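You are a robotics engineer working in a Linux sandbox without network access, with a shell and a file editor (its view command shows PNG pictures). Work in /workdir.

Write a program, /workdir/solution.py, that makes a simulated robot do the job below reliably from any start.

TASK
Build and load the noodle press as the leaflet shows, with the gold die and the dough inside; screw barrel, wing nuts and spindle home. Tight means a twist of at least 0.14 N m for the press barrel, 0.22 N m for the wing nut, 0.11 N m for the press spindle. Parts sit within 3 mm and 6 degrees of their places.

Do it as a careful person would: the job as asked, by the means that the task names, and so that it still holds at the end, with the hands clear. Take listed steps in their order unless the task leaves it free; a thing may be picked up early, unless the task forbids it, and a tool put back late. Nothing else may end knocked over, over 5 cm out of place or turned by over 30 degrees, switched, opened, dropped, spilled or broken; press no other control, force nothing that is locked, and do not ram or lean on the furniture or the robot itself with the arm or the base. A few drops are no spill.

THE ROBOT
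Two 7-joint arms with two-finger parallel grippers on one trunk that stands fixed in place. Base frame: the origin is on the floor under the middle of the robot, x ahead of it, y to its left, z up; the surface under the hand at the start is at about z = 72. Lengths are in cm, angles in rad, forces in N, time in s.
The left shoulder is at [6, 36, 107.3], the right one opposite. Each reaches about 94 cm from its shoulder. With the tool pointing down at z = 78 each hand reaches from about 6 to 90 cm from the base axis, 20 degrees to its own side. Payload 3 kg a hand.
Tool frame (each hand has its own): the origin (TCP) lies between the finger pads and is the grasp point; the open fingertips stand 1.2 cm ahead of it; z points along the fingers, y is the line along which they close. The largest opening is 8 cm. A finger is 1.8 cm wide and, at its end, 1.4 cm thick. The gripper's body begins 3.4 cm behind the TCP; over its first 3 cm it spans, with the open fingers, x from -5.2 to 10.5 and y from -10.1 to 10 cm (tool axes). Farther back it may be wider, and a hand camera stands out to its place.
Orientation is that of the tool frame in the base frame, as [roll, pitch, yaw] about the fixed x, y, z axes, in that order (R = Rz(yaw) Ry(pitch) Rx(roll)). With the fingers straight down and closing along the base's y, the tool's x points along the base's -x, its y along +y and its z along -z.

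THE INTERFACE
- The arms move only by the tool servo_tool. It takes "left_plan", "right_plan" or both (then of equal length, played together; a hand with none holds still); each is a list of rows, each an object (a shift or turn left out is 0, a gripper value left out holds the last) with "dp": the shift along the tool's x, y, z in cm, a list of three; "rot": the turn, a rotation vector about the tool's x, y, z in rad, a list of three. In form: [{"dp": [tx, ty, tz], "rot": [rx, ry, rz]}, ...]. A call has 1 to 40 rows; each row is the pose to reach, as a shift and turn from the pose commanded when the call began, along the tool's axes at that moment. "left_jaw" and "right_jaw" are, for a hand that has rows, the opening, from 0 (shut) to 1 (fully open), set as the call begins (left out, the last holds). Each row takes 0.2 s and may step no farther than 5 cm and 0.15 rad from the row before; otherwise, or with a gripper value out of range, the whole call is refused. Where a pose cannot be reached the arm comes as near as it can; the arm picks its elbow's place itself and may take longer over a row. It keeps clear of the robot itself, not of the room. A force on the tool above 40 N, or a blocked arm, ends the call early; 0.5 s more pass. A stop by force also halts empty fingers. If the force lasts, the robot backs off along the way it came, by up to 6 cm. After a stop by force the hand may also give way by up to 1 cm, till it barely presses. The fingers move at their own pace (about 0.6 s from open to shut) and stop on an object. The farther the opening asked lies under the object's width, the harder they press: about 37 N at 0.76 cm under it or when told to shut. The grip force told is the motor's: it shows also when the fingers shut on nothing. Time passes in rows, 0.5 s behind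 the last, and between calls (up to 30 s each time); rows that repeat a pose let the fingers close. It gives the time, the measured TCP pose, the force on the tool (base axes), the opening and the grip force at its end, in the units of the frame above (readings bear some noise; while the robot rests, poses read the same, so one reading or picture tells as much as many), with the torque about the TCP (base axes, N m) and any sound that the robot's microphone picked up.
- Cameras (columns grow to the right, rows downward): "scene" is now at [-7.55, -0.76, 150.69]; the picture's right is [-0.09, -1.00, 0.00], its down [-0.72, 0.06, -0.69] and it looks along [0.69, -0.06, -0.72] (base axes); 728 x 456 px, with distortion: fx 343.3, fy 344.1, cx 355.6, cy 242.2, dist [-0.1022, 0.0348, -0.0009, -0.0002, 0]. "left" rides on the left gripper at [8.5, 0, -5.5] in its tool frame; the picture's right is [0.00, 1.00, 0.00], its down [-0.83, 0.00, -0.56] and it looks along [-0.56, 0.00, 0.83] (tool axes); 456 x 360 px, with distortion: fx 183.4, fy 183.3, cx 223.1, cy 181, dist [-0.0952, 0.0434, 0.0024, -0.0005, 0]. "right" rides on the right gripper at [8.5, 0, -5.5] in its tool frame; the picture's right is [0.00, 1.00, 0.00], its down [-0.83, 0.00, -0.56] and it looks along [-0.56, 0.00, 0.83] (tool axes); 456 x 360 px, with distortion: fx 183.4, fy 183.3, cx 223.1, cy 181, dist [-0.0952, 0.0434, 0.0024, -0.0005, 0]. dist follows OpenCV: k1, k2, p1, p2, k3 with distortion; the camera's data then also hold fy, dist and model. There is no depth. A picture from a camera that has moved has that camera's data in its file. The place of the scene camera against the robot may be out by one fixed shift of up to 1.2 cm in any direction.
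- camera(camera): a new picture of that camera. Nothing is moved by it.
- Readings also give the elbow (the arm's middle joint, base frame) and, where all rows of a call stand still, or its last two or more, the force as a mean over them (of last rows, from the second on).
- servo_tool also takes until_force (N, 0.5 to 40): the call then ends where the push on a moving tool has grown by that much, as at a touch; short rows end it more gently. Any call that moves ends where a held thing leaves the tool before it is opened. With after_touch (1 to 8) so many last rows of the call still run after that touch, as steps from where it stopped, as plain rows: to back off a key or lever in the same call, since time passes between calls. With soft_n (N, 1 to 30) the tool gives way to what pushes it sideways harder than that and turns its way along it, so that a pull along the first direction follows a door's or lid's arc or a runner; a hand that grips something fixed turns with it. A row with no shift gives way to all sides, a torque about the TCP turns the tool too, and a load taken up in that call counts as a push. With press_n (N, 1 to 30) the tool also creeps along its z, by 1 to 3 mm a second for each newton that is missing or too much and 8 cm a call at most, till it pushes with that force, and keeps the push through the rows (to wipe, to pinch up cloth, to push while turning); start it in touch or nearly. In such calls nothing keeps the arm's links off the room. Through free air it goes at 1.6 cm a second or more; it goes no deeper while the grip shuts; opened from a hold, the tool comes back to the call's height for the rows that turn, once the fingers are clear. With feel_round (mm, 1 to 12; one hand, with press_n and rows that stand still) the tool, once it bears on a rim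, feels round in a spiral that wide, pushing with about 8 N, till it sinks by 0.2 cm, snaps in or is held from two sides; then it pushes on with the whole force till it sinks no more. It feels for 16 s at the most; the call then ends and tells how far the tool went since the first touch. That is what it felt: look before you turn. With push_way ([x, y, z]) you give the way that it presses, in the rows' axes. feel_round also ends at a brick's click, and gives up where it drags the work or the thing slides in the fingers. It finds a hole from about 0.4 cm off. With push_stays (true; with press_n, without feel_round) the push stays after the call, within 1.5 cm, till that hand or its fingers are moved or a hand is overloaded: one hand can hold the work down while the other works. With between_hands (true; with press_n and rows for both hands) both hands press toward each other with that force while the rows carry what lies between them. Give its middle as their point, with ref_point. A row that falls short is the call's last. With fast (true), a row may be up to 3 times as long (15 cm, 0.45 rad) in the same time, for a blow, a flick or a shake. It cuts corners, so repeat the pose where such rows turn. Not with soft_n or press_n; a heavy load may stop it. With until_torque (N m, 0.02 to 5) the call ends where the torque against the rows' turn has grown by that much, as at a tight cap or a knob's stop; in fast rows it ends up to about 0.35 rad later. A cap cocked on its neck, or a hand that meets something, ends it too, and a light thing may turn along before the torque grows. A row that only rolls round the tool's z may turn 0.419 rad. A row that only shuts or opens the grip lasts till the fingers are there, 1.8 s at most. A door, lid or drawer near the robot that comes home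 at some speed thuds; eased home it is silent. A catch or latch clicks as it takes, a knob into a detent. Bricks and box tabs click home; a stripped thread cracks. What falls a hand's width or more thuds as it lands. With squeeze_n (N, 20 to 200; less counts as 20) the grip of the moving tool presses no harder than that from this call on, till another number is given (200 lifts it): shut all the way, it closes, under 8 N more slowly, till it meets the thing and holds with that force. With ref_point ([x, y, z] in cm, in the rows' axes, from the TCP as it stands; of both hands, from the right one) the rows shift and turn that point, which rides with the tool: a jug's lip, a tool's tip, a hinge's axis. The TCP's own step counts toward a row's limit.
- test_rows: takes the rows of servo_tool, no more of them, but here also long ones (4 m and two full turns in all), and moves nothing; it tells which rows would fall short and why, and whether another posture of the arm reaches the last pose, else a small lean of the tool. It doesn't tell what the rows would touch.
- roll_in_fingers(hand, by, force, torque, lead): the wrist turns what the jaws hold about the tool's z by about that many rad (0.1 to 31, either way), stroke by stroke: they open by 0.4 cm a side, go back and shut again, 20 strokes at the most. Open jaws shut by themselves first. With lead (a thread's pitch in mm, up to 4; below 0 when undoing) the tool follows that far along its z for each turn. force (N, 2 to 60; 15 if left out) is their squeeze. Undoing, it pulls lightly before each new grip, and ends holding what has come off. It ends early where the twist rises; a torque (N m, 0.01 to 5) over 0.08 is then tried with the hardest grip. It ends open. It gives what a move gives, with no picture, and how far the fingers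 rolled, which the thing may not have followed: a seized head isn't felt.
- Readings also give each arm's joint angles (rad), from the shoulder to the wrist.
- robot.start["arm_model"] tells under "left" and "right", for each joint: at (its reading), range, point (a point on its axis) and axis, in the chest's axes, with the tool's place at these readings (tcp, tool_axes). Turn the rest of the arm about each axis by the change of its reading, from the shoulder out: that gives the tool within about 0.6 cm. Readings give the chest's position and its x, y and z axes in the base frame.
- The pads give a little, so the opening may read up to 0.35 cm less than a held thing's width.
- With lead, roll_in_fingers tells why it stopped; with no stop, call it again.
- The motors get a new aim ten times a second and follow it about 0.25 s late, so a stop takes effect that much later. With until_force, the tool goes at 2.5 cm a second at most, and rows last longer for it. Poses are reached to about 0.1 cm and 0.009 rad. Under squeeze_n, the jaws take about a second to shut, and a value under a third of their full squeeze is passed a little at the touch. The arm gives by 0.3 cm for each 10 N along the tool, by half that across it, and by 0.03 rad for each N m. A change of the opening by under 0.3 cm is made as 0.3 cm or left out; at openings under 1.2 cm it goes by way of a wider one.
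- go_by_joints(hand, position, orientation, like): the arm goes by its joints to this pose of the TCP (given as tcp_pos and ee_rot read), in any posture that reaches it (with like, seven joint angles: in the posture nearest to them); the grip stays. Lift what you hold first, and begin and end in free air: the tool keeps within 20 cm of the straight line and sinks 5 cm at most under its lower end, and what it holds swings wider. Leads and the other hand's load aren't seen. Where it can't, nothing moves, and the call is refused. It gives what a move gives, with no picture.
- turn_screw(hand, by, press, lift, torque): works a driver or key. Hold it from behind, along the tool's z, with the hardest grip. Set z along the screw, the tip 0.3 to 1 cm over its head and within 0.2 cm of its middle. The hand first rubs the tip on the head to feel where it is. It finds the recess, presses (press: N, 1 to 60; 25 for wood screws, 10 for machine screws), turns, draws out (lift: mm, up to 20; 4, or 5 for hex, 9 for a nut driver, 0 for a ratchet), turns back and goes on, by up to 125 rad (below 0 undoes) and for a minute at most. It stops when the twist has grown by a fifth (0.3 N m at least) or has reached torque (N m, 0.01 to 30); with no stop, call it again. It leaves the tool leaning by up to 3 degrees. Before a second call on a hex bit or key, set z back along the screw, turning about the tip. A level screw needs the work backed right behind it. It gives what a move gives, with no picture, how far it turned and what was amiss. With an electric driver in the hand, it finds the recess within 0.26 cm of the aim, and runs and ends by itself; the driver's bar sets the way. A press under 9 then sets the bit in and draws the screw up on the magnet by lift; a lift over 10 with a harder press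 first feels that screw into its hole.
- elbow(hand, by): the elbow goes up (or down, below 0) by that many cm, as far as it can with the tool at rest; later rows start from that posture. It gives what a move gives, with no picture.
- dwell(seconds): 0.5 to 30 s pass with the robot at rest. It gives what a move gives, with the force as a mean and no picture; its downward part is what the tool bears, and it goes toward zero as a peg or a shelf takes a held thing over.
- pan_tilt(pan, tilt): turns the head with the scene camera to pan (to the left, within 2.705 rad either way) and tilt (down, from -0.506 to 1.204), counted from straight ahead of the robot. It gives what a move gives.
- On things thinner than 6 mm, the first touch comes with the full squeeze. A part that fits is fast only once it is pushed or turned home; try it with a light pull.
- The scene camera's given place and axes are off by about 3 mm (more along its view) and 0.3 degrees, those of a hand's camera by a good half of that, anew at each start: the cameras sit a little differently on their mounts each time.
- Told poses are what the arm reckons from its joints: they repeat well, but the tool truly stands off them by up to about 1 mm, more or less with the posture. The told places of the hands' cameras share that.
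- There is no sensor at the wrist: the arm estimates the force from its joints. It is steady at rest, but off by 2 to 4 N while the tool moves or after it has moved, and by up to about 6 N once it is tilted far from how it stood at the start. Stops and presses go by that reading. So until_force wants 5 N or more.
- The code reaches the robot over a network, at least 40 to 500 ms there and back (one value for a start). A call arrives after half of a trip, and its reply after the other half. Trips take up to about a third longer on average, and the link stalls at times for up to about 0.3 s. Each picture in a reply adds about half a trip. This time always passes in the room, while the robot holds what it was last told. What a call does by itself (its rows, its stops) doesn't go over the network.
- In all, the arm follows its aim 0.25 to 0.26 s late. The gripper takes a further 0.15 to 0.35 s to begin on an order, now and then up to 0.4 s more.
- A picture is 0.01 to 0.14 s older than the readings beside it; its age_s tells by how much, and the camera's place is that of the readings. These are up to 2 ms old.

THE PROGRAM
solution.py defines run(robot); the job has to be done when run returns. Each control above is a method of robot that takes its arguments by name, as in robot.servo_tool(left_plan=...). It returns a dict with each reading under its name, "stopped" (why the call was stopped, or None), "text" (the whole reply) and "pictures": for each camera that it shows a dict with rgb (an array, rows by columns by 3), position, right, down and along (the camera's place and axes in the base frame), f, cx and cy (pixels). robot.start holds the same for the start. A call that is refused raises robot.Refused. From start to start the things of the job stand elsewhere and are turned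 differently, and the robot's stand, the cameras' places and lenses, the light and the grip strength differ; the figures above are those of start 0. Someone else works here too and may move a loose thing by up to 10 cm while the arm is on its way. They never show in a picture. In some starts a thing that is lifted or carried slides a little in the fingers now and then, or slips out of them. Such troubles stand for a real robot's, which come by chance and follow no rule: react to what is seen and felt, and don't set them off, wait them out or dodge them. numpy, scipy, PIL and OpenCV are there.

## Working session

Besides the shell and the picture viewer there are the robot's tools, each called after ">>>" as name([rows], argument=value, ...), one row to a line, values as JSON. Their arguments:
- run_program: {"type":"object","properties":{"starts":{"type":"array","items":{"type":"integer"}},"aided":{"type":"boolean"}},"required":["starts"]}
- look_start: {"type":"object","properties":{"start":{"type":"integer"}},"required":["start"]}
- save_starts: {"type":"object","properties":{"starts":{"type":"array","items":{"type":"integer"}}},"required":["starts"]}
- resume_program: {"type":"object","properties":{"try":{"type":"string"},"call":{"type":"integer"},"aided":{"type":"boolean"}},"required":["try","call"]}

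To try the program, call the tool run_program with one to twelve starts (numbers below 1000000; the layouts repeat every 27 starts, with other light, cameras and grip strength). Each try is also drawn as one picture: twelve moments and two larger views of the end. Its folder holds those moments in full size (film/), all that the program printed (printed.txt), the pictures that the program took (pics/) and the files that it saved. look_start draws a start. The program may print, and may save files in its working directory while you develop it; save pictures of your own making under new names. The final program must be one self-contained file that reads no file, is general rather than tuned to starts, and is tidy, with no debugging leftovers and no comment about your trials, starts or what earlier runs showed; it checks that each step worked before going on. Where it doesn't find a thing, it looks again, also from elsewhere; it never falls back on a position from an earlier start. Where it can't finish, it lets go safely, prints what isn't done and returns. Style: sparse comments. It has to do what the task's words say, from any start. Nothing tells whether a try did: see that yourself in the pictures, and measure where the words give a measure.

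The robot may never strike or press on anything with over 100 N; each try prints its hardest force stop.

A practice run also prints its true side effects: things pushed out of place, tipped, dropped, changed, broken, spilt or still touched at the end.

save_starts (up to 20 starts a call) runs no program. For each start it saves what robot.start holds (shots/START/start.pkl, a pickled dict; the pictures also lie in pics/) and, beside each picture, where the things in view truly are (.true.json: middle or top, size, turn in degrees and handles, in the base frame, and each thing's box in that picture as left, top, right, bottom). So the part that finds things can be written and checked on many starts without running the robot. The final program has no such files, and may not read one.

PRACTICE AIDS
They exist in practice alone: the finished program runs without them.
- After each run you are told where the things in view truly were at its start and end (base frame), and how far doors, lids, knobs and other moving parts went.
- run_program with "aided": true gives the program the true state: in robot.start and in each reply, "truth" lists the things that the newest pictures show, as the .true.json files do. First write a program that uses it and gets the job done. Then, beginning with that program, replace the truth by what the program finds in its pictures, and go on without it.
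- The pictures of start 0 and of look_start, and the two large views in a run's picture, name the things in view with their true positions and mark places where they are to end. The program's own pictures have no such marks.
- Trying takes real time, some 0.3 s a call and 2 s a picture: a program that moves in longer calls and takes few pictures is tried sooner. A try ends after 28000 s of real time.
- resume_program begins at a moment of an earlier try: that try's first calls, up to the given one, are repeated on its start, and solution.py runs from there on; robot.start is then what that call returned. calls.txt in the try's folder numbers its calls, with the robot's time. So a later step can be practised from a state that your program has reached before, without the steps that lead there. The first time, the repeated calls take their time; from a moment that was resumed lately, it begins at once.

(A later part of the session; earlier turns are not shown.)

```bash
cd /workdir && grep -n "" runs/036_start8/log.txt | cut -c1-180 | grep -v "again\|survey\| look \| both \| stand stand\|stroke" | head -100
```

```text
13:  75 #26 v8 shift stand 1.27 [-5.5, -4.8, -6.6] [ 0.05 -0.19  0.55] [-6.04  1.98  0.  ]
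15:!! preparation: there is no way to take the nut
16:!! preparation: there is no way to take the nut
17:!! preparation: there is no way to take the nut
29:== cup at call 52
33: 198 #57 v20 move cup 0.75 [ 69.92 -26.42  74.4 ] t0 right hold((0, 0, 0), 5.5, 'seat') False
34: 207 #60 v20 grip cup 5.66 18.40 [ 0.03  0.02 -0.01]
35: 214 #63 v21 held cup 0.52 [73.97  2.87 77.82] t0 ERR [-0.03  0.07  0.02] t0 168.14 [-0.04 -0.04  0.07] 0.95
37: 220 #67 v21 lower cup -0.08 [73.89  2.81 75.32] t0 [-1.9, 0.8, 2.4]
39: 224 #70 v22 seated cup 0.95 [73.94  2.84 75.31] t1 ERR [-0.06  0.04 -0.09] t0 [ 0.07  0.02 -0.09]
40:== bridge at call 70
44: 238 #75 v24 move bridge 0.00 [81.93 23.48 74.6 ] t0 y-90.1 left hold((0, -2.03, 0), 1.75, 'seat') False
45: 248 #78 v24 grip bridge 1.79 26.80 [ 0.02 -0.05  0.01]
46: 254 #81 v25 held bridge 0.71 [73.89  2.69 93.67] t0 y-112.5 ERR [-0.11 -0.01 -0.03] t0 y-112 150.88 [-0.08 -0.04  0.02] 0.99
48: 259 #83 v25 lower bridge 9.00 [73.81  2.94 89.  ] t0 y-112.5 [1.6, -0.4, -0.1]
49: 272 #84 v25 felt bridge 0.94 [73.88  2.7  80.95] t0 y-112.3 [-0.01 -0.2   0.94] [0.3, 0.5, 0.9]
50: 275 #85 v25 lower bridge -0.03 [73.89  2.8  79.97] t0 y-112.7 [0.6, -1.2, 3.5]
52: 278 #88 v26 seated bridge 0.81 [73.91  2.83 79.96] t0 y-112.6 ERR [-0.09 -0.07 -0.04] t0 y-112 [ 0.05  0.04 -0.04]
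53:== die at call 88
57: 286 #92 v28 move die 1.50 [73.14 21.76 73.1 ] t0 left hold((0, 0, 0), 3.6, 'seat') False
58: 294 #95 v28 grip die 3.48 27.00 [-0.01 -0.1  -0.  ]
59: 300 #98 v29 held die 0.62 [73.94  2.72 83.37] t2 ERR [-0.06  0.02  0.07] t0 41.85 [ 0.03 -0.02  0.01] 0.53
61: 306 #101 v29 lower die 0.35 [73.92  2.78 81.05] t0 [1.1, 4.2, 4.6]
63: 309 #104 v30 seated die 0.58 [73.85  2.76 80.7 ] t1 ERR [-0.15 -0.04  0.  ] t0 [ 0.01 -0.03  0.  ]
65: 315 #108 v32 seated die 0.93 [73.89  2.83 80.71] t3 ERR [-0.11  0.03  0.01] t0 [0.   0.07 0.01]
66:== barrel at call 108
70: 325 #113 v34 move barrel 2.25 [ 60.97 -24.54  75.5 ] t0 right hold((0, 0, 0), 4.0, 'seat') False
71: 334 #116 v34 grip barrel 4.07 27.60 [ 0.02 -0.02 -0.02]
72: 341 #119 v35 held barrel 0.59 [73.91  2.71 86.22] t0 ERR [ 0.01  0.01 -0.08] t0 157.96 [-0.1  -0.03  0.05] 0.82
74: 348 #123 v35 lower barrel 0.44 [73.85  2.83 83.54] t0 [-0.2, 3.4, 2.8]
75: 348 #123 v35 sweep barrel 2.32 0.02
85: 423 #156 v35 more screw 0.27 3.96 26.90 0.40
86: 424 #157 v35 more screw 0.20 3.96 26.80 0.40
87: 425 #158 v35 more screw 0.25 3.96 26.80 0.40
88: 427 #159 v35 more screw 0.28 3.96 27.20 0.40
89: 428 #160 v35 more screw 0.53 3.96 26.50 0.40
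91: 431 #163 v36 seated barrel 0.68 [73.86  2.77 83.07] t0 ERR [-0.04 -0.03 -0.03] t0 [-0.01 -0.04 -0.03]
92:== dough at call 163
96: 441 #168 v38 move dough 2.13 [ 84.98 -35.3   73.6 ] t0 right hold((0, 0, 0), 2.78, 'seat') False
97: 451 #172 v38 grip dough 2.81 1.50 [ 0.08 -0.02  0.11]
98: 453 #174 v39 held dough 0.52 [ 85.06 -35.64  77.96] t3 ERR [-0.04 -0.14 -0.14] t0 42.30 [-0.32 -0.01  0.15] 0.61
99: 458 #176 v40 held dough 0.61 [73.93  2.9  89.4 ] t3 ERR [ 0.03 -0.1  -0.1 ] t3 42.14 [-0.14 -0.01  0.08] 0.48
101: 464 #180 v40 lower dough 3.79 [73.81  2.95 86.58] t0 [-0.2, 0.8, 0.2]
103: 467 #183 v41 bore dough 0.08 7
104:== piston at call 183
108: 474 #187 v43 move piston 2.25 [ 62.32 -12.06  74.1 ] t0 right hold((0, 0, 0), 1.68, 'seat') False
109: 482 #190 v43 grip piston 1.68 26.80 [-0.02  0.    0.03]
110: 488 #193 v44 held piston 0.55 [73.86  2.92 89.5 ] t9 ERR [ 0.06  0.02 -0.1 ] t0 58.62 [-0.14 -0.    0.11] 0.89
112: 491 #195 v45 held piston 0.46 [73.93  2.92 89.42] t0 ERR [ 0.23  0.02 -0.18] t9 57.51 [-0.09  0.01  0.05] 0.86
114: 497 #198 v45 lower piston 0.29 [73.84  2.83 86.19] t0 [1.1, -1.3, -0.2]
116: 500 #201 v46 seated piston 0.66 [73.77  2.88 85.89] t0 ERR [-0.13  0.08 -0.01] t0 [-0.02 -0.04 -0.01]
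117:== yoke at call 201
121: 517 #207 v48 move yoke 27.93 [89.81 13.54 73.05] t0 y-96.1 left hold((-2.5, 0, 0), 3.0, 'seat') [63.6  16.12 74.36]
122: 531 #211 v48 grip yoke 0.00 21.30 [ 0.12 -0.    0.54]
123:!! yoke: the fingers did not close on the yoke as planned
124:== yoke at call 213
128: 542 #217 v50 move yoke 30.90 [90.68 13.39 72.65] t0 y-82.3 left hold((-5, 0, 0), 3.0, '') [64.25 18.53 74.76]
129:   > stop: stopped in row 2 (left hand): the force on the tool passed its limit at 40 N (the readings are from after the stop); the commanded pose is now the measured one
130: 555 #221 v50 grip yoke 0.00 15.60 [0.31 0.3  0.57]
131:!! yoke: the fingers did not close on the yoke as planned
132:== yoke at call 223
136: 565 #227 v52 move yoke 31.72 [89.43 12.82 72.65] t0 y-90.1 left hold((-5, 0, 0), 3.0, '') [64.25 18.53 74.76]
137: 579 #231 v52 grip yoke 0.00 21.30 [0.18 0.08 0.53]
138:!! yoke: the fingers did not close on the yoke as planned
145:== yoke at call 250
149: 637 #255 v62 move yoke 31.63 [89.43 12.43 72.62] t0 y-90.1 left hold((-5, 0, 0), 3.0, '') [62.95 17.25 74.79]
150:   > stop: stopped in row 1 (left hand): the force on the tool passed its limit at 40 N (the readings are from after the stop); the commanded pose is now the measured one
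151: 651 #259 v62 grip yoke 0.00 21.10 [0.16 0.14 0.52]
152:!! yoke: the fingers did not close on the yoke as planned
153:== yoke at call 261
157: 661 #265 v64 move yoke 31.54 [89.41 11.74 72.64] t0 y-90.1 left hold((-5, 0, 0), 3.0, '') [62.95 17.25 74.77]
158: 675 #269 v64 grip yoke 0.00 21.00 [0.2  0.18 0.51]
159:!! yoke: the fingers did not close on the yoke as planned
165:== yoke at call 288
169: 739 #293 v74 move yoke 31.54 [89.42 11.4  72.64] t0 y-89.9 left hold((-5, 0, 0), 3.0, '') [62.95 17.25 74.77]
170: 753 #297 v74 grip yoke 0.00 20.60 [ 0.18 -0.08  0.51]
171:!! yoke: the fingers did not close on the yoke as planned
172:== yoke at call 299
176: 764 #303 v76 move yoke 34.36 [89.74 11.29 72.61] t0 y-91.5 left hold((-5, 0, 0), 3.0, '') [62.95 17.25 74.8 ]
177:   > stop: stopped in row 1 (left hand): the force on the tool passed its limit at 40 N (the readings are from after the stop); the commanded pose is now the measured one
178: 778 #307 v76 grip yoke 0.00 19.00 [0.23 0.15 0.53]
179:!! yoke: the fingers did not close on the yoke as planned
180:!! Not done: yoke, nut, nut, spindle
```

```bash
cd /workdir && grep -n "" runs/036_start4/log.txt | cut -c1-200 | sed -n 200,270p | grep -v "again\| look \| both "; grep -n "" runs/036_start8/log.txt | cut -c1-180 | sed -n '1,28p;75,86p;117,131p'
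```

```text
202: 603 #322 v66 move dough 0.00 [ 72.99 -31.64  74.2 ] t0 right hold((0, 0, 0), 2.78, 'seat') False
203: 610 #326 v66 grip dough 2.82 0.00 [ 0.04 -0.01 -0.04]
204: 611 #328 v67 held dough 0.09 [ 73.01 -31.38  78.59] t1 ERR [-0.09  0.22  4.39] t0 43.28 [0.29 0.01 0.08] -0.12
205:!! dough: the dough slipped out of the fingers
206: 611 #329 v68 held dough 0.10 [ 73.02 -31.35  78.58] t1 ERR [-0.08  0.25  4.38] t0 43.35 [0.03 0.01 0.01] -0.11
207: 615 #332 v69 lost dough 0.94 [ 72.95 -31.64  74.2 ] t0 ERR [-0.15 -0.04  0.  ] t0 [np.float64(0.9370928656435239)]
208:== dough at call 332
212: 618 #336 v71 move dough 0.00 [ 72.95 -31.62  74.2 ] t0 right hold((0, 0, 0), 2.78, 'seat') False
213: 626 #340 v71 grip dough 2.75 0.00 [0.02 0.06 0.04]
214: 627 #342 v72 held dough 0.09 [ 72.93 -31.39  78.53] t2 ERR [-0.07  0.21  4.33] t0 44.28 [0.28 0.01 0.09] -0.12
215:!! dough: the dough slipped out of the fingers
216: 627 #343 v73 held dough 0.10 [ 72.94 -31.43  78.53] t2 ERR [-0.06  0.17  4.33] t0 44.20 [-0.03  0.    0.  ] -0.12
217: 631 #346 v74 lost dough 0.94 [ 72.83 -31.66  74.2 ] t0 ERR [-0.17 -0.06  0.  ] t0 [np.float64(0.9408191737911996)]
225:== dough at call 363
229: 676 #368 v84 move dough 0.00 [ 72.87 -31.64  74.2 ] t0 right hold((0, 0, 0), 2.78, 'seat') False
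230: 684 #372 v84 grip dough 2.79 0.00 [-0.07  0.03  0.02]
231: 686 #374 v85 held dough 0.13 [ 72.87 -31.79  78.69] t10 ERR [-0.03 -0.19  4.49] t0 43.23 [-0.2  -0.01  0.01] -0.06
232:!! dough: the dough slipped out of the fingers
233: 686 #375 v86 held dough 0.13 [ 72.86 -31.81  78.69] t11 ERR [-0.04 -0.21  4.49] t0 43.24 [-0.02 -0.01 -0.01] -0.08
234: 689 #378 v87 lost dough 0.94 [ 72.72 -31.64  74.2 ] t0 ERR [-0.18 -0.04  0.  ] t0 [np.float64(0.942148776323903)]
235:== dough at call 378
239: 692 #382 v89 move dough 0.00 [ 72.74 -31.63  74.2 ] t0 right hold((0, 0, 0), 2.78, 'seat') False
240: 700 #386 v89 grip dough 2.79 0.00 [0.01 0.1  0.03]
241: 701 #388 v90 held dough 0.10 [ 72.74 -31.43  78.57] t1 ERR [-0.06  0.17  4.37] t0 43.05 [0.26 0.   0.07] -0.13
242:!! dough: the dough slipped out of the fingers
243: 701 #389 v91 held dough 0.13 [ 72.72 -31.03  77.93] t2 ERR [-0.08  0.57  3.73] t0 49.16 [ 0.39 -0.01  0.64] 0.02
244: 704 #392 v92 lost dough 0.94 [ 72.66 -31.63  74.2 ] t0 ERR [-0.14 -0.03  0.  ] t0 [np.float64(0.940334644757311)]
252:== dough at call 409
256: 745 #414 v102 move dough 0.00 [ 72.67 -31.62  74.2 ] t0 right hold((0, 0, 0), 2.78, 'seat') False
257: 753 #418 v102 grip dough 2.82 0.10 [-0.01  0.05  0.01]
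258: 754 #420 v103 held dough 0.10 [ 72.68 -31.36  78.55] t1 ERR [-0.02  0.24  4.35] t0 43.27 [ 0.32 -0.01  0.11] -0.11
259:!! dough: the dough slipped out of the fingers
260: 754 #421 v104 held dough 0.10 [ 72.67 -31.35  78.53] t1 ERR [-0.03  0.25  4.33] t0 43.25 [ 0.01 -0.01  0.02] -0.11
261: 757 #424 v105 lost dough 0.96 [ 72.56 -31.68  74.2 ] t0 ERR [-0.14 -0.08  0.  ] t0 [np.float64(0.9596798808323237)]
262:== dough at call 424
266: 761 #428 v107 move dough 0.00 [ 72.55 -31.64  74.2 ] t0 right hold((0, 0, 0), 2.78, 'seat') False
267: 769 #432 v107 grip dough 2.79 0.10 [-0.05  0.06 -0.06]
268: 770 #434 v108 held dough 0.10 [ 72.51 -31.31  78.62] t0 ERR [0.01 0.29 4.42] t0 45.79 [0.4  0.   0.05] -0.10
269:!! dough: the dough slipped out of the fingers
270:!! Not done: dough, piston, yoke, nut, nut, spindle
1:  25 #18 v7 survey bridge 0.99 [81.9  23.58 74.56] t0 y-90.0 ERR [-0.1   0.08 -0.04] t0 y-90
2:  25 #18 v7 survey yoke 1.00 [89.68 13.77 72.71] t8 y-95.7 ERR [-0.02  0.07 -0.19] t8 y84
3:  25 #18 v7 survey cup 1.09 [ 69.86 -26.45  74.4 ] t0 ERR [-0.14  0.05  0.  ] t0
4:  25 #18 v7 survey piston 0.99 [ 62.33 -11.96  74.1 ] t0 ERR [-0.07  0.14  0.  ] t0
5:  25 #18 v7 survey die 1.03 [73.13 21.88 73.1 ] t0 ERR [-0.07  0.08  0.  ] t0
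6:  25 #18 v7 survey spindle 0.46 [ 85.24 -14.86  74.53] t90 ERR [-0.16  0.04  0.03] t90 y-117
7:  25 #18 v7 survey ribbon die 1.08 [63.86 27.13 73.1 ] t0 ERR [-0.14  0.13  0.  ] t0
8:  25 #18 v7 survey barrel 0.88 [ 60.94 -24.47  75.5 ] t0 ERR [-0.06  0.13  0.  ] t0
9:  25 #18 v7 survey dough 0.48 [ 84.59 -35.28  73.6 ] t0 ERR [-0.41  0.22  0.  ] t0
10:  25 #18 v7 survey nut 0.84 [69.47  1.21 73.32] t86 ERR [-0.13  0.11 -0.08] t90 y-90
11:  25 #18 v7 survey nut 0.73 [ 74.52 -15.73  73.23] t90 ERR [-0.08  0.07 -0.17] t90 y-3
12:  60 #20 v8 stand stand 0.62 [77.49  2.01 72.59] t0 y-90.4 ERR [-0.01  0.01] t0 y-90 252.85
13:  75 #26 v8 shift stand 1.27 [-5.5, -4.8, -6.6] [ 0.05 -0.19  0.55] [-6.04  1.98  0.  ]
14:  84 #32 v10 stand stand 0.61 [73.87  2.83 72.62] t0 y-112.7 ERR [-0.03  0.03] t0 y-112 706.63
15:!! preparation: there is no way to take the nut
16:!! preparation: there is no way to take the nut
17:!! preparation: there is no way to take the nut
18: 156 #52 v18 again bridge 0.99 [81.91 23.59 74.51] t0 y-90.1 ERR [-0.09  0.09 -0.09] t0 y-90
19: 156 #52 v18 again yoke 1.00 [89.69 13.79 72.68] t8 y-95.6 ERR [-0.01  0.09 -0.22] t8 y84
20: 156 #52 v18 again cup 1.09 [ 69.85 -26.46  74.4 ] t0 ERR [-0.15  0.04  0.  ] t0
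21: 156 #52 v18 again piston 1.00 [ 62.33 -11.97  74.1 ] t0 ERR [-0.07  0.13  0.  ] t0
22: 156 #52 v18 again die 1.02 [73.11 21.87 73.1 ] t0 ERR [-0.09  0.07  0.  ] t0
23: 156 #52 v18 again spindle 0.48 [ 85.27 -14.87  74.53] t90 ERR [-0.13  0.03  0.03] t90 y-117
24: 156 #52 v18 again ribbon die 1.08 [63.84 27.13 73.1 ] t0 ERR [-0.16  0.13  0.  ] t0
25: 156 #52 v18 again barrel 0.88 [ 60.93 -24.47  75.5 ] t0 ERR [-0.07  0.13  0.  ] t0
26: 156 #52 v18 again dough 0.50 [ 84.65 -35.39  73.6 ] t0 ERR [-0.35  0.11  0.  ] t0
27: 156 #52 v18 again nut 0.87 [66.49  2.75 73.42] t90 ERR [-0.21  0.05  0.02] t90 y-112
28: 156 #52 v18 again nut 0.66 [ 74.74 -15.72  73.42] t90 ERR [-0.16  0.08  0.02] t90 y-3
75: 348 #123 v35 sweep barrel 2.32 0.02
76: 357 #127 v35 stroke barrel 0.00 0.02 4.02 27.20  [-0.02  0.    2.75] [0.5, -4.7, -0.8]
77: 364 #131 v35 stroke barrel 2.04 -0.03 3.95 26.20  [-0.07  0.03  2.99] [-0.9, -1.1, 3.3]
78: 373 #135 v35 stroke barrel 4.11 -0.06 3.95 27.20  [0.01 0.03 3.05] [0.1, -4.6, -1.2]
79: 381 #139 v35 stroke barrel 6.17 -0.09 3.95 26.60  [-0.09  0.09  2.94] [1.4, -0.8, 3.2]
80: 389 #143 v35 stroke barrel 8.25 0.09 3.95 27.20  [-0.06  0.02  2.84] [4.2, -2.5, -1.9]
81: 398 #147 v35 stroke barrel 10.32 -0.06 3.96 26.80  [-0.03  0.03  2.82] [-2.4, -0.5, 2.9]
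82: 404 #149 v35 stroke barrel 12.39 0.01 3.96 27.00  [-0.03  0.03  2.72] [-1.3, -0.5, 0.0]
83: 411 #151 v35 stroke barrel 14.48 0.08 3.95 27.10  [ 0.04 -0.05  2.83] [-0.4, 0.1, -1.2]
84: 417 #153 v35 stroke barrel 16.57 0.11 3.95 26.90  [-0.01  0.04  2.76] [-0.5, -0.4, -1.9]
85: 423 #156 v35 more screw 0.27 3.96 26.90 0.40
86: 424 #157 v35 more screw 0.20 3.96 26.80 0.40
117:== yoke at call 201
118: 513 #205 v47 look yoke 1.08 [89.81 13.55 73.06] t0 y-96.0 ERR [ 0.11 -0.25  0.16] t8 y84
119: 517 #207 v48 look yoke 1.01 [89.81 13.54 73.05] t0 y-96.1 ERR [ 0.11 -0.26  0.15] t8 y84
120: 517 #207 v48 both yoke 1.05 [89.81 13.54 73.05] t0 y-96.1 ERR [ 0.11 -0.26  0.15] t8 y84
121: 517 #207 v48 move yoke 27.93 [89.81 13.54 73.05] t0 y-96.1 left hold((-2.5, 0, 0), 3.0, 'seat') [63.6  16.12 74.36]
122: 531 #211 v48 grip yoke 0.00 21.30 [ 0.12 -0.    0.54]
123:!! yoke: the fingers did not close on the yoke as planned
124:== yoke at call 213
125: 538 #215 v49 look yoke 1.09 [90.67 13.38 72.63] t0 y-82.4 ERR [-0.03 -0.22  0.03] t0 y98
126: 542 #217 v50 look yoke 1.11 [90.69 13.39 72.67] t0 y-82.3 ERR [-0.01 -0.21  0.07] t0 y98
127: 542 #217 v50 both yoke 1.10 [90.68 13.39 72.65] t0 y-82.3 ERR [-0.02 -0.21  0.05] t0 y98
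128: 542 #217 v50 move yoke 30.90 [90.68 13.39 72.65] t0 y-82.3 left hold((-5, 0, 0), 3.0, '') [64.25 18.53 74.76]
129:   > stop: stopped in row 2 (left hand): the force on the tool passed its limit at 40 N (the readings are from after the stop); the commanded pose is now the measured one
130: 555 #221 v50 grip yoke 0.00 15.60 [0.31 0.3  0.57]
131:!! yoke: the fingers did not close on the yoke as planned
```

```bash
cd /workdir && grep -n "" runs/036_start16/log.txt | cut -c1-170 | grep -v "again\|survey\| look \| stand stand\|stroke\|more screw" | sed -n '40,140p'
```

```text
96: 332 #152 v28 held dough 0.55 [ 68.12 -16.21  78.64] t6 ERR [ 0.22  0.29 -0.06] t0 39.59 [-0.21  0.    0.07] 0.50
97: 337 #154 v29 held dough 0.58 [77.66 -7.8  89.48] t1 ERR [-0.14  0.3  -0.12] t6 36.66 [ 0.05 -0.03  0.04] 0.34
99: 341 #157 v29 lower dough 3.76 [77.58 -7.76 86.56] t0 [-0.3, 0.6, 3.5]
101: 344 #160 v30 bore dough 0.06 9
102:== piston at call 160
105: 352 #165 v32 wide piston 0.96 [ 78.37 -23.96  74.1 ] t0 ERR [0.17 0.14 0.  ] t0
108: 359 #170 v34 both piston 0.96 [ 78.32 -23.94  74.1 ] t0 ERR [0.12 0.16 0.  ] t0
109: 359 #170 v34 move piston 2.25 [ 78.32 -23.94  74.1 ] t0 right hold((0, 0, 0), 1.68, 'seat') False
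110: 367 #173 v34 grip piston 1.67 36.70 [-0.03  0.02  0.03]
111: 372 #176 v35 held piston 0.41 [77.65 -7.71 89.6 ] t9 ERR [-0.05  0.29 -0.  ] t1 56.83 [-0.1  -0.04 -0.01] 0.85
113: 374 #178 v36 held piston 0.48 [77.58 -7.81 89.48] t0 ERR [-0.02  0.29  0.08] t9 56.18 [-0.06 -0.   -0.01] 0.90
115: 380 #182 v36 lower piston 0.29 [77.55 -7.76 86.19] t0 [-1.8, 1.0, 1.1]
117: 383 #185 v37 seated piston 0.67 [77.51 -7.73 85.98] t0 ERR [0.01 0.17 0.08] t0 [-0.05  0.09  0.08]
118:== yoke at call 185
121: 394 #190 v39 both yoke 1.01 [73.01 13.48 74.34] t0 y-90.1 ERR [ 0.01 -0.02 -0.06] t0 y-90
122: 394 #190 v39 move yoke 1.27 [73.01 13.48 74.34] t0 y-90.1 left hold((0, 0, 0), 3.0, 'seat') [61.76  5.05 74.  ]
123: 405 #193 v39 grip yoke 2.96 36.80 [ 0.05  0.   -0.02]
126: 425 #203 v41 both yoke 1.03 [61.85  5.13 73.27] t0 y-90.2 ERR [0.05 0.13 0.07] t0 y-90
127: 425 #203 v41 move yoke 0.00 [61.85  5.13 73.27] t0 y-90.2 right hold((0, 0, 0), 3.0, 'seat') False
128: 435 #206 v41 grip yoke 2.96 37.00 [-0.02  0.01 -0.01]
129: 439 #209 v42 held yoke 0.79 [77.65 -7.86 93.53] t0 y-94.5 ERR [-0.05  0.14  0.13] t0 y-94 94.33 [ 0.08 -0.01  0.06] 0.87
131: 445 #211 v42 lower yoke 0.01 [77.54 -7.82 88.81] t0 y-94.7 [-2.5, -0.9, 3.6]
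133: 449 #214 v43 seated yoke 1.00 [77.57 -7.76 88.85] t0 y-94.7 ERR [-0.03  0.14  0.05] t0 y-95 [0.02 0.08 0.05]
134:== nut at call 214
137: 457 #218 v45 both nut 0.87 [ 69.44 -23.01  73.42] t90 ERR [0.04 0.19 0.02] t90 y53
138: 457 #218 v45 move nut 4.28 [ 69.44 -23.01  73.42] t90 right hold((0, 0, -0.25), 1.56, '') [ 68.03 -23.8   73.92]
139:   > stop: stopped in row 12 (right hand): the force on the tool passed its limit at 40 N (the readings are from after the stop); the commanded pose is now the measur
140: 475 #222 v45 grip nut 1.52 36.90 [-0.04 -0.05  0.13]
143: 490 #231 v47 both nut 0.85 [ 68.3  -23.79  73.42] t90 ERR [0.   0.21 0.02] t90 y52
144: 490 #231 v47 move nut 17.91 [ 68.3  -23.79  73.42] t90 right hold((0, 0, 0.75), 3.7, 'tip up') [66.39 -5.   74.76]
145: 500 #235 v47 grip nut 3.57 37.30 [ 0.01 -0.05  0.12]
148: 517 #244 v49 both nut 0.70 [66.64 -5.01 73.65] t0 ERR [0.04 0.09 0.05] t0 y62
149: 517 #244 v49 move nut 0.00 [66.64 -5.01 73.65] t0 right hold((0, 0, 0), 3.8, 'seat') False
150: 525 #247 v49 grip nut 3.72 36.70 [-0.08  0.02 -0.03]
151: 531 #251 v50 held nut 0.56 [ 76.89 -14.84  94.02] t1 ERR [-0.01  0.16  0.02] t0 y-72 32.57 [-0.05 -0.02 -0.07] 0.71
153: 537 #255 v50 lower nut 1.59 [ 77.02 -14.69  92.04] t0 [-0.2, -1.3, 1.5]
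155: 542 #256 v50 felt nut 0.83 [ 76.9  -14.79  91.28] t0 [-0.13 -0.09  0.83] [0.9, 0.1, 2.7]
156: 546 #257 v50 sweep nut 3.69 -1.56
167:   > stop: stopped in row 10 (right hand): the torque grew by the amount asked; the commanded pose is now the measured one
171: 638 #291 v51 seated nut 0.48 [ 76.85 -14.68  90.57] t0 ERR [-0.15  0.22  0.17] t0 y-175 [ 0.01 -0.02  0.12]
172:== nut at call 291
175: 648 #296 v53 both nut 0.81 [69.41  7.51 73.42] t90 ERR [0.11 0.21 0.02] t90 y-88
176: 648 #296 v53 move nut 15.22 [69.41  7.51 73.42] t90 right hold((0, 0, 0.75), 3.7, 'tip up') [62.73  8.93 74.76]
177: 659 #300 v53 grip nut 3.61 36.00 [-0.03 -0.01  0.12]
180: 675 #309 v55 both nut 0.66 [62.82  9.09 73.65] t0 ERR [0.02 0.09 0.05] t0 y161
181: 675 #309 v55 move nut 0.01 [62.82  9.09 73.65] t0 right hold((0, 0, 0), 3.8, 'seat') [63.06  9.4  74.5 ]
182: 683 #312 v55 grip nut 3.72 37.10 [ 0.04  0.05 -0.05]
185: 696 #321 v57 both nut 0.66 [63.04  9.28 73.65] t0 ERR [0.04 0.08 0.05] t0 y165
186: 696 #321 v57 move nut 0.01 [63.04  9.28 73.65] t0 right hold((0, 0, 0), 3.8, 'seat') [63.06  9.4  74.5 ]
187: 703 #324 v57 grip nut 3.72 37.30 [ 0.04 -0.04  0.01]
190: 715 #333 v59 both nut 0.65 [63.07  9.45 73.65] t0 ERR [0.07 0.15 0.05] t0 y166
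191: 715 #333 v59 move nut 0.01 [63.07  9.45 73.65] t0 right hold((0, 0, 0), 3.8, 'seat') [63.06  9.4  74.5 ]
192: 723 #336 v59 grip nut 3.72 37.30 [-0.07  0.02  0.03]
195: 736 #345 v61 both nut 0.65 [63.14  9.42 73.65] t0 ERR [0.04 0.12 0.05] t0 y165
196: 736 #345 v61 move nut 0.01 [63.14  9.42 73.65] t0 right hold((0, 0, 0), 3.8, 'seat') [63.06  9.4  74.5 ]
197: 743 #348 v61 grip nut 3.72 36.80 [-0.06  0.11  0.05]
200: 755 #357 v63 both nut 0.65 [63.07  9.32 73.65] t0 ERR [-0.03  0.12  0.05] t0 y164
201: 755 #357 v63 move nut 0.01 [63.07  9.32 73.65] t0 right hold((0, 0, 0), 3.8, 'seat') [63.06  9.4  74.5 ]
202: 763 #360 v63 grip nut 3.72 37.20 [ 0.03 -0.03  0.03]
205: 775 #369 v65 both nut 0.65 [63.19  9.38 73.65] t0 ERR [-0.01  0.08  0.05] t0 y165
206: 775 #369 v65 move nut 0.01 [63.19  9.38 73.65] t0 right hold((0, 0, 0), 3.8, 'seat') [63.06  9.4  74.5 ]
207: 783 #372 v65 grip nut 3.72 36.80 [-0.04 -0.03  0.06]
210: 795 #381 v67 both nut 0.67 [63.04  9.46 73.65] t0 ERR [0.04 0.16 0.05] t0 y165
211: 795 #381 v67 move nut 0.01 [63.04  9.46 73.65] t0 right hold((0, 0, 0), 3.8, 'seat') [63.06  9.4  74.5 ]
212: 803 #384 v67 grip nut 3.72 36.80 [-0.02  0.06  0.01]
215: 815 #393 v69 both nut 0.66 [63.04  9.39 73.65] t0 ERR [0.04 0.19 0.05] t0 y166
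216: 815 #393 v69 move nut 0.00 [63.04  9.39 73.65] t0 right hold((0, 0, 0), 3.8, 'seat') [63.06  9.4  74.5 ]
217: 823 #396 v69 grip nut 3.72 36.70 [-0.02 -0.01 -0.  ]
218:!! nut: the nut could not be taken the right way
219:== nut at call 402
222: 836 #406 v71 both nut 0.65 [63.07  9.4  73.65] t0 ERR [0.07 0.1  0.05] t0 y164
223: 836 #406 v71 move nut 0.01 [63.07  9.4  73.65] t0 right hold((0, 0, 0), 3.8, 'seat') [63.06  9.4  74.5 ]
224: 843 #409 v71 grip nut 3.72 37.50 [ 0.03 -0.05 -0.05]
227: 856 #418 v73 both nut 0.64 [63.08  9.41 73.65] t0 ERR [-0.02  0.11  0.05] t0 y165
228: 856 #418 v73 move nut 0.01 [63.08  9.41 73.65] t0 right hold((0, 0, 0), 3.8, 'seat') [63.06  9.4  74.5 ]
229: 863 #421 v73 grip nut 3.72 36.60 [-0.05 -0.01 -0.03]
232: 876 #430 v75 both nut 0.66 [63.1   9.41 73.65] t0 ERR [0.   0.11 0.05] t0 y165
233: 876 #430 v75 move nut 0.00 [63.1   9.41 73.65] t0 right hold((0, 0, 0), 3.8, 'seat') [63.06  9.4  74.5 ]
234: 884 #433 v75 grip nut 3.72 37.30 [ 0.04 -0.08 -0.03]
237: 896 #442 v77 both nut 0.64 [63.1   9.45 73.65] t0 ERR [-0.    0.15  0.05] t0 y165
238: 896 #442 v77 move nut 0.01 [63.1   9.45 73.65] t0 right hold((0, 0, 0), 3.8, 'seat') [63.06  9.4  74.5 ]
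239: 904 #445 v77 grip nut 3.72 36.80 [ 0.02 -0.05 -0.03]
242: 916 #454 v79 both nut 0.65 [63.04  9.39 73.65] t0 ERR [0.04 0.09 0.05] t0 y165
243: 916 #454 v79 move nut 0.01 [63.04  9.39 73.65] t0 right hold((0, 0, 0), 3.8, 'seat') [63.06  9.4  74.5 ]
244: 924 #457 v79 grip nut 3.72 36.80 [-0.07 -0.03 -0.  ]
247: 936 #466 v81 both nut 0.64 [63.05  9.45 73.65] t0 ERR [0.05 0.15 0.05] t0 y166
248: 936 #466 v81 move nut 0.01 [63.05  9.45 73.65] t0 right hold((0, 0, 0), 3.8, 'seat') [63.06  9.4  74.5 ]
249: 943 #469 v81 grip nut 3.72 37.00 [-0.06  0.07 -0.01]
252: 956 #478 v83 both nut 0.66 [63.06  9.39 73.65] t0 ERR [0.06 0.09 0.05] t0 y165
253: 956 #478 v83 move nut 0.00 [63.06  9.39 73.65] t0 right hold((0, 0, 0), 3.8, 'seat') [63.06  9.4  74.5 ]
254: 963 #481 v83 grip nut 3.72 36.90 [-0.02  0.   -0.04]
257: 975 #490 v85 both nut 0.65 [63.02  9.36 73.65] t0 ERR [0.02 0.16 0.05] t0 y165
258: 975 #490 v85 move nut 0.01 [63.02  9.36 73.65] t0 right hold((0, 0, 0), 3.8, 'seat') [63.06  9.4  74.5 ]
259: 983 #493 v85 grip nut 3.72 37.00 [ 0.06 -0.01  0.06]
262: 995 #502 v87 both nut 0.66 [63.1   9.42 73.65] t0 ERR [0.   0.12 0.05] t0 y164
263: 995 #502 v87 move nut 0.01 [63.1   9.42 73.65] t0 right hold((0, 0, 0), 3.8, 'seat') [63.06  9.4  74.5 ]
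264:1003 #505 v87 grip nut 3.72 36.30 [ 0.07  0.03 -0.01]
265:!! nut: the nut could not be taken the right way
266:== nut at call 511
269:1017 #515 v89 both nut 0.65 [63.04  9.4  73.65] t0 ERR [0.04 0.1  0.05] t0 y166
270:1017 #515 v89 move nut 0.00 [63.04  9.4  73.65] t0 right hold((0, 0, 0), 3.8, 'seat') [63.06  9.4  74.5 ]
```

```bash
cd /workdir && grep -n "" runs/036_start17/log.txt | cut -c1-170 | grep -v "again\|survey\| look \| stand stand\|stroke\|more screw\| both " | awk -F: '$1>100' | head -120
```

```text
102: 344 #162 v32 bore dough 0.23 12
103:== piston at call 162
107: 349 #166 v34 move piston 2.25 [ 75.77 -27.01  74.1 ] t0 right hold((0, 0, 0), 1.68, 'seat') False
108: 357 #169 v34 grip piston 0.00 28.50 [-0.03  0.01  0.08]
109:!! piston: the fingers did not close on the piston as planned
110:== piston at call 171
112: 361 #173 v35 wide piston 0.95 [ 69.61 -27.28  74.1 ] t0 ERR [ 0.01 -0.18  0.  ] t0
116: 366 #177 v37 move piston 2.25 [ 69.64 -27.28  74.1 ] t0 right hold((0, 0, 0), 1.68, 'seat') False
117: 372 #180 v37 grip piston 1.68 36.90 [0.06 0.03 0.05]
118: 378 #183 v38 held piston 0.62 [77.26 -8.22 89.58] t9 ERR [ 0.16 -0.12  0.08] t0 59.72 [ 0.01 -0.02  0.09] 0.95
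120: 384 #187 v38 lower piston 0.38 [77.33 -8.14 86.27] t0 [0.5, 2.2, 0.8]
122: 386 #190 v39 seated piston 0.60 [77.45 -8.11 85.95] t0 ERR [ 0.05 -0.11  0.05] t0 [0.11 0.01 0.05]
123:== yoke at call 190
127: 392 #194 v41 move yoke 2.10 [64.23 11.13 73.24] t0 y0.4 right hold((0, 0, 0), 3.0, 'seat') False
128: 401 #197 v41 grip yoke 2.97 36.90 [0.05 0.03 0.06]
129: 406 #200 v42 held yoke 0.80 [77.32 -8.05 93.61] t0 y84.7 ERR [-0.08 -0.05  0.11] t0 y85 91.30 [ 0.09  0.04 -0.03] 0.88
131: 411 #203 v42 lower yoke 1.81 [77.33 -8.15 90.61] t0 y84.8 [0.2, -1.5, -2.6]
132: 431 #204 v42 felt yoke 0.01 [77.28 -8.25 88.81] t0 y85.1 [-0.07 -0.11  0.01] [3.3, 1.6, 3.2]
133: 433 #205 v42 lower yoke 0.01 [77.29 -8.26 88.81] t0 y84.8 [5.7, 2.5, -3.0]
135: 436 #208 v43 seated yoke 0.98 [77.22 -8.14 88.9 ] t0 y84.9 ERR [-0.08 -0.04  0.1 ] t0 y85 [-0.02 -0.05  0.1 ]
136:== nut at call 208
138: 445 #211 v44 wide nut 0.24 [ 73.1  -18.98  73.71] t68 ERR [0.7  0.62 0.31] t90 y-89
140: 448 #213 v45 wide nut 0.69 [ 72.4  -19.49  73.42] t90 ERR [-0.    0.11  0.02] t90 y-89
144: 462 #219 v47 move nut 11.41 [ 72.38 -19.69  73.42] t90 right hold((0, 0, -0.25), 1.56, '') [ 63.13 -22.65  74.62]
145: 469 #222 v47 grip nut 1.46 36.80 [ 0.06 -0.11 -0.09]
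152: 505 #238 v51 move nut 15.07 [ 62.47 -22.45  73.42] t90 right hold((0, 0, 0.75), 3.7, 'tip up') [ 62.54 -22.97  74.76]
153: 513 #242 v51 grip nut 3.64 36.80 [ 0.05 -0.08  0.04]
154:   > stop: stopped in row 3 (right hand): the held thing left the tool; the commanded pose is now the measured one
155:!! nut: the nut slipped in the fingers
156: 518 #246 v52 lost nut 0.48 [ 61.92 -21.29  73.42] t90 ERR [ 0.02 -0.19  0.12] t123 y-128 [np.float64(0.47520673357861126)]
157: 524 #250 v54 closely nut 0.38 [ 61.57 -20.91  73.42] t90 ERR [-0.33  0.19  0.12] t123 y-128
162:== nut at call 268
164: 567 #271 v63 wide nut 0.40 [ 61.37 -21.2   73.42] t90 ERR [-0.53 -0.1   0.12] t123 y-128
166: 571 #273 v64 wide nut 0.36 [ 61.5  -20.83  73.42] t90 ERR [-0.4   0.27  0.12] t123 y-128
168: 576 #277 v66 closely nut 0.54 [ 61.74 -20.95  73.52] t111 ERR [-0.16  0.15  0.22] t123 y-128
170: 581 #279 v67 wide nut 0.36 [ 62.22 -20.38  73.65] t0 ERR [0.32 0.72 0.35] t123 y-128
172: 584 #281 v68 wide nut 0.37 [ 61.49 -20.85  73.42] t90 ERR [-0.41  0.25  0.12] t123 y-128
174: 590 #285 v70 closely nut 0.31 [ 62.27 -20.42  73.65] t0 ERR [0.37 0.68 0.35] t123 y-128
179: 631 #306 v80 closely nut 0.73 [ 61.9  -21.06  73.28] t121 ERR [ 0.    0.04 -0.02] t123 y-128
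181: 642 #309 v81 wide nut 0.39 [ 61.6  -20.66  73.42] t90 ERR [-0.3   0.44  0.12] t123 y-128
183: 645 #311 v82 wide nut 0.39 [ 61.36 -21.31  73.42] t90 ERR [-0.54 -0.21  0.12] t123 y-128
185: 651 #315 v84 closely nut 0.69 [ 61.83 -21.12  73.48] t122 ERR [-0.07 -0.02  0.18] t123 y-128
187: 656 #317 v85 wide nut 0.38 [ 61.58 -20.71  73.42] t90 ERR [-0.32  0.39  0.12] t123 y-128
189: 659 #319 v86 wide nut 0.36 [ 61.45 -20.83  73.42] t90 ERR [-0.45  0.27  0.12] t123 y-128
191: 665 #323 v88 closely nut 0.70 [ 61.85 -21.13  73.44] t121 ERR [-0.05 -0.03  0.14] t123 y-128
193: 670 #325 v89 wide nut 0.41 [ 61.67 -20.81  73.42] t90 ERR [-0.23  0.29  0.12] t123 y-128
195: 673 #327 v90 wide nut 0.38 [ 61.47 -20.83  73.42] t90 ERR [-0.43  0.27  0.12] t123 y-128
197: 678 #331 v92 closely nut 0.71 [ 61.84 -21.11  73.45] t122 ERR [-0.06 -0.01  0.15] t123 y-128
199: 684 #333 v93 wide nut 0.38 [ 61.66 -20.77  73.42] t90 ERR [-0.24  0.33  0.12] t123 y-128
201: 686 #335 v94 wide nut 0.35 [ 61.44 -20.81  73.42] t90 ERR [-0.46  0.29  0.12] t123 y-128
203: 693 #339 v96 closely nut 0.71 [ 61.86 -21.1   73.39] t121 ERR [-0.04 -0.    0.09] t123 y-128
205: 698 #341 v97 wide nut 0.41 [ 61.62 -20.71  73.42] t90 ERR [-0.28  0.39  0.12] t123 y-128
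207: 701 #343 v98 wide nut 0.37 [ 61.46 -20.83  73.42] t90 ERR [-0.44  0.27  0.12] t123 y-128
209: 707 #347 v100 closely nut 0.69 [ 61.86 -21.11  73.44] t122 ERR [-0.04 -0.01  0.14] t123 y-128
211: 711 #349 v101 wide nut 0.40 [ 61.58 -20.73  73.42] t90 ERR [-0.32  0.37  0.12] t123 y-128
213: 714 #351 v102 wide nut 0.37 [ 61.47 -20.81  73.42] t90 ERR [-0.43  0.29  0.12] t123 y-128
215: 720 #355 v104 closely nut 0.69 [ 61.83 -21.08  73.49] t122 ERR [-0.07  0.02  0.19] t123 y-128
217: 725 #357 v105 wide nut 0.41 [ 61.49 -20.83  73.42] t90 ERR [-0.41  0.27  0.12] t123 y-128
219: 728 #359 v106 wide nut 0.37 [ 61.47 -20.81  73.42] t90 ERR [-0.43  0.29  0.12] t123 y-128
221: 733 #363 v108 closely nut 0.30 [ 62.4  -20.99  73.42] t90 ERR [0.5  0.11 0.12] t123 y-128
226: 773 #384 v118 closely nut 0.74 [ 61.88 -21.06  73.29] t120 ERR [-0.02  0.04 -0.01] t123 y-128
227:!! nut: the nut could not be taken the right way
228:== nut at call 385
231: 786 #390 v120 wide nut 0.37 [ 61.49 -20.86  73.42] t90 ERR [-0.41  0.24  0.12] t123 y-128
233: 791 #394 v122 closely nut 0.70 [ 61.85 -21.1   73.46] t122 ERR [-0.05 -0.    0.16] t123 y-128
235: 796 #396 v123 wide nut 0.40 [ 61.59 -20.68  73.42] t90 ERR [-0.31  0.42  0.12] t123 y-128
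237: 798 #398 v124 wide nut 0.37 [ 61.5  -20.79  73.42] t90 ERR [-0.4   0.31  0.12] t123 y-128
239: 804 #402 v126 closely nut 0.33 [ 61.91 -21.46  73.42] t90 ERR [ 0.01 -0.36  0.12] t123 y-128
244: 841 #423 v136 closely nut 0.74 [ 61.87 -21.05  73.3 ] t121 ERR [-0.03  0.05  0.  ] t123 y-128
246: 851 #426 v137 wide nut 0.41 [ 61.58 -20.73  73.42] t90 ERR [-0.32  0.37  0.12] t123 y-128
248: 854 #428 v138 wide nut 0.37 [ 62.36 -20.78  73.42] t90 ERR [0.46 0.32 0.12] t123 y-128
250: 859 #432 v140 closely nut 0.31 [ 61.86 -21.63  73.42] t90 ERR [-0.04 -0.53  0.12] t123 y-128
255: 897 #453 v150 closely nut 0.73 [ 61.88 -21.06  73.27] t121 ERR [-0.02  0.04 -0.03] t123 y-128
257: 906 #456 v151 wide nut 0.38 [ 61.56 -20.77  73.42] t90 ERR [-0.34  0.33  0.12] t123 y-128
259: 910 #458 v152 wide nut 0.36 [ 61.49 -20.84  73.42] t90 ERR [-0.41  0.26  0.12] t123 y-128
261: 915 #462 v154 closely nut 0.68 [ 61.83 -21.11  73.46] t122 ERR [-0.07 -0.01  0.16] t123 y-128
263: 919 #464 v155 wide nut 0.39 [ 61.57 -20.71  73.42] t90 ERR [-0.33  0.39  0.12] t123 y-128
265: 921 #466 v156 wide nut 0.38 [ 61.49 -20.84  73.42] t90 ERR [-0.41  0.26  0.12] t123 y-128
267: 926 #470 v158 closely nut 0.31 [ 62.34 -21.14  73.42] t90 ERR [ 0.44 -0.04  0.12] t123 y-128
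272: 959 #491 v168 closely nut 0.73 [ 61.88 -21.05  73.29] t121 ERR [-0.02  0.05 -0.01] t123 y-128
274: 969 #494 v169 wide nut 0.40 [ 61.6  -20.72  73.42] t90 ERR [-0.3   0.38  0.12] t123 y-128
276: 972 #496 v170 wide nut 0.37 [ 61.73 -20.74  73.22] t101 ERR [-0.17  0.36 -0.08] t123 y-128
278: 977 #500 v172 closely nut 0.67 [ 61.83 -21.1   73.43] t122 ERR [-0.07 -0.    0.13] t123 y-128
281: 984 #504 v174 wide nut 0.38 [ 61.49 -20.85  73.42] t90 ERR [-0.41  0.25  0.12] t123 y-128
283: 989 #508 v176 closely nut 0.31 [ 62.04 -21.48  73.44] t80 ERR [ 0.14 -0.38  0.14] t123 y-128
288:1028 #529 v186 closely nut 0.73 [ 61.89 -21.05  73.29] t121 ERR [-0.01  0.05 -0.01] t123 y-128
291:1040 #534 v188 wide nut 0.38 [ 61.46 -21.06  73.42] t90 ERR [-0.44  0.04  0.12] t123 y-128
293:1040 #534 v188 move nut 1.52 [ 61.87 -21.08  73.32] t117 right hold((0, 0, -0.25), 1.56, '') [ 61.79 -21.22  73.96]
294:   > stop: stopped in row 12 (right hand): the force on the tool passed its limit at 40 N (the readings are from after the stop); the commanded pose is now the measur
295:1055 #538 v188 grip nut 1.43 36.80 [0.03 0.02 0.02]
302:1091 #554 v192 move nut 12.71 [ 61.55 -20.79  73.42] t90 right hold((0, 0, 0.75), 3.7, 'tip up') [ 61.29 -21.54  74.75]
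303:1100 #558 v192 grip nut 3.58 36.60 [ 0.04  0.07 -0.06]
304:   > stop: stopped in row 3 (right hand): the held thing left the tool; the commanded pose is now the measured one
305:!! nut: the nut slipped in the fingers
306:1105 #562 v193 lost nut 0.86 [ 60.65 -21.5   73.42] t90 ERR [-0.05 -0.1   0.02] t90 y-139 [np.float64(0.8603063258123309)]
311:== nut at call 579
315:1147 #584 v203 move nut 12.75 [ 60.67 -21.47  73.42] t90 right hold((0, 0, 0.75), 3.7, 'tip up') [ 61.37 -21.58  74.75]
316:1156 #588 v203 grip nut 0.00 27.60 [ 0.01  0.17 -0.06]
317:!! nut: the fingers did not close on the nut as planned
318:== nut at call 590
323:1175 #598 v206 move nut 12.40 [ 61.41 -23.46  73.42] t90 left hold((0, 0, 0.75), 3.7, 'tip up') [ 61.29 -22.08  74.75]
324:1184 #602 v206 grip nut 3.67 37.10 [-0.02 -0.05  0.01]
328:1205 #613 v208 move nut 0.86 [ 62.04 -23.3   73.78] t16 right hold((0, 0, 0), 3.8, 'seat') [ 61.61 -22.53  74.5 ]
329:1215 #617 v208 grip nut 0.00 21.20 [-0.02 -0.01  0.01]
330:!! nut: the fingers did not close on the nut as planned
335:== nut at call 636
338:1258 #641 v218 wide nut 0.40 [ 63.45 -25.12  73.42] t90 ERR [ 0.15 -0.02  0.12] t123 y-116
340:1265 #645 v220 closely nut 0.35 [ 63.03 -24.58  73.42] t90 ERR [-0.27  0.52  0.12] t123 y-116
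345:1308 #667 v230 closely nut 0.41 [ 62.99 -24.85  73.65] t0 ERR [-0.31  0.25  0.35] t123 y-116
346:1321 #672 v232 closely nut 0.03 [ 87.19 -11.31  73.42] t90 ERR [10.29 21.19  0.02] t90 y150
347:1333 #677 v234 closely nut 0.11 [85.3   8.96 73.42] t90 ERR [22.   34.06  0.12] t123 y-116
348:1344 #682 v236 closely nut 0.02 [87.17 -1.52 73.42] t90 ERR [10.27 30.98  0.02] t90 y150
349:1349 #686 v238 closely nut 0.02 [87.16 -4.04 73.42] t90 ERR [10.26 28.46  0.02] t90 y150
350:1363 #691 v240 closely nut 0.05 [86.26  8.56 73.42] t90 ERR [22.96 33.66  0.12] t123 y-116
354:1375 #697 v242 move nut 5.06 [ 76.89 -32.55  73.42] t90 right hold((0, 0, -0.25), 1.56, '') [ 73.38 -32.92  73.92]
355:   > stop: stopped in row 12 (right hand): the force on the tool passed its limit at 40 N (the readings are from after the stop); the commanded pose is now the measur
356:1388 #701 v242 grip nut 1.51 37.00 [0.06 0.04 0.01]
360:1403 #710 v244 move nut 15.88 [ 73.35 -32.74  73.42] t90 right hold((0, 0, 0.75), 3.7, 'tip up') [ 72.99 -33.14  74.76]
361:1412 #714 v244 grip nut 3.58 36.90 [-0.06  0.01  0.04]
365:1426 #723 v246 move nut 0.00 [ 73.04 -32.9   73.65] t0 right hold((0, 0, 0), 3.8, 'seat') False
```

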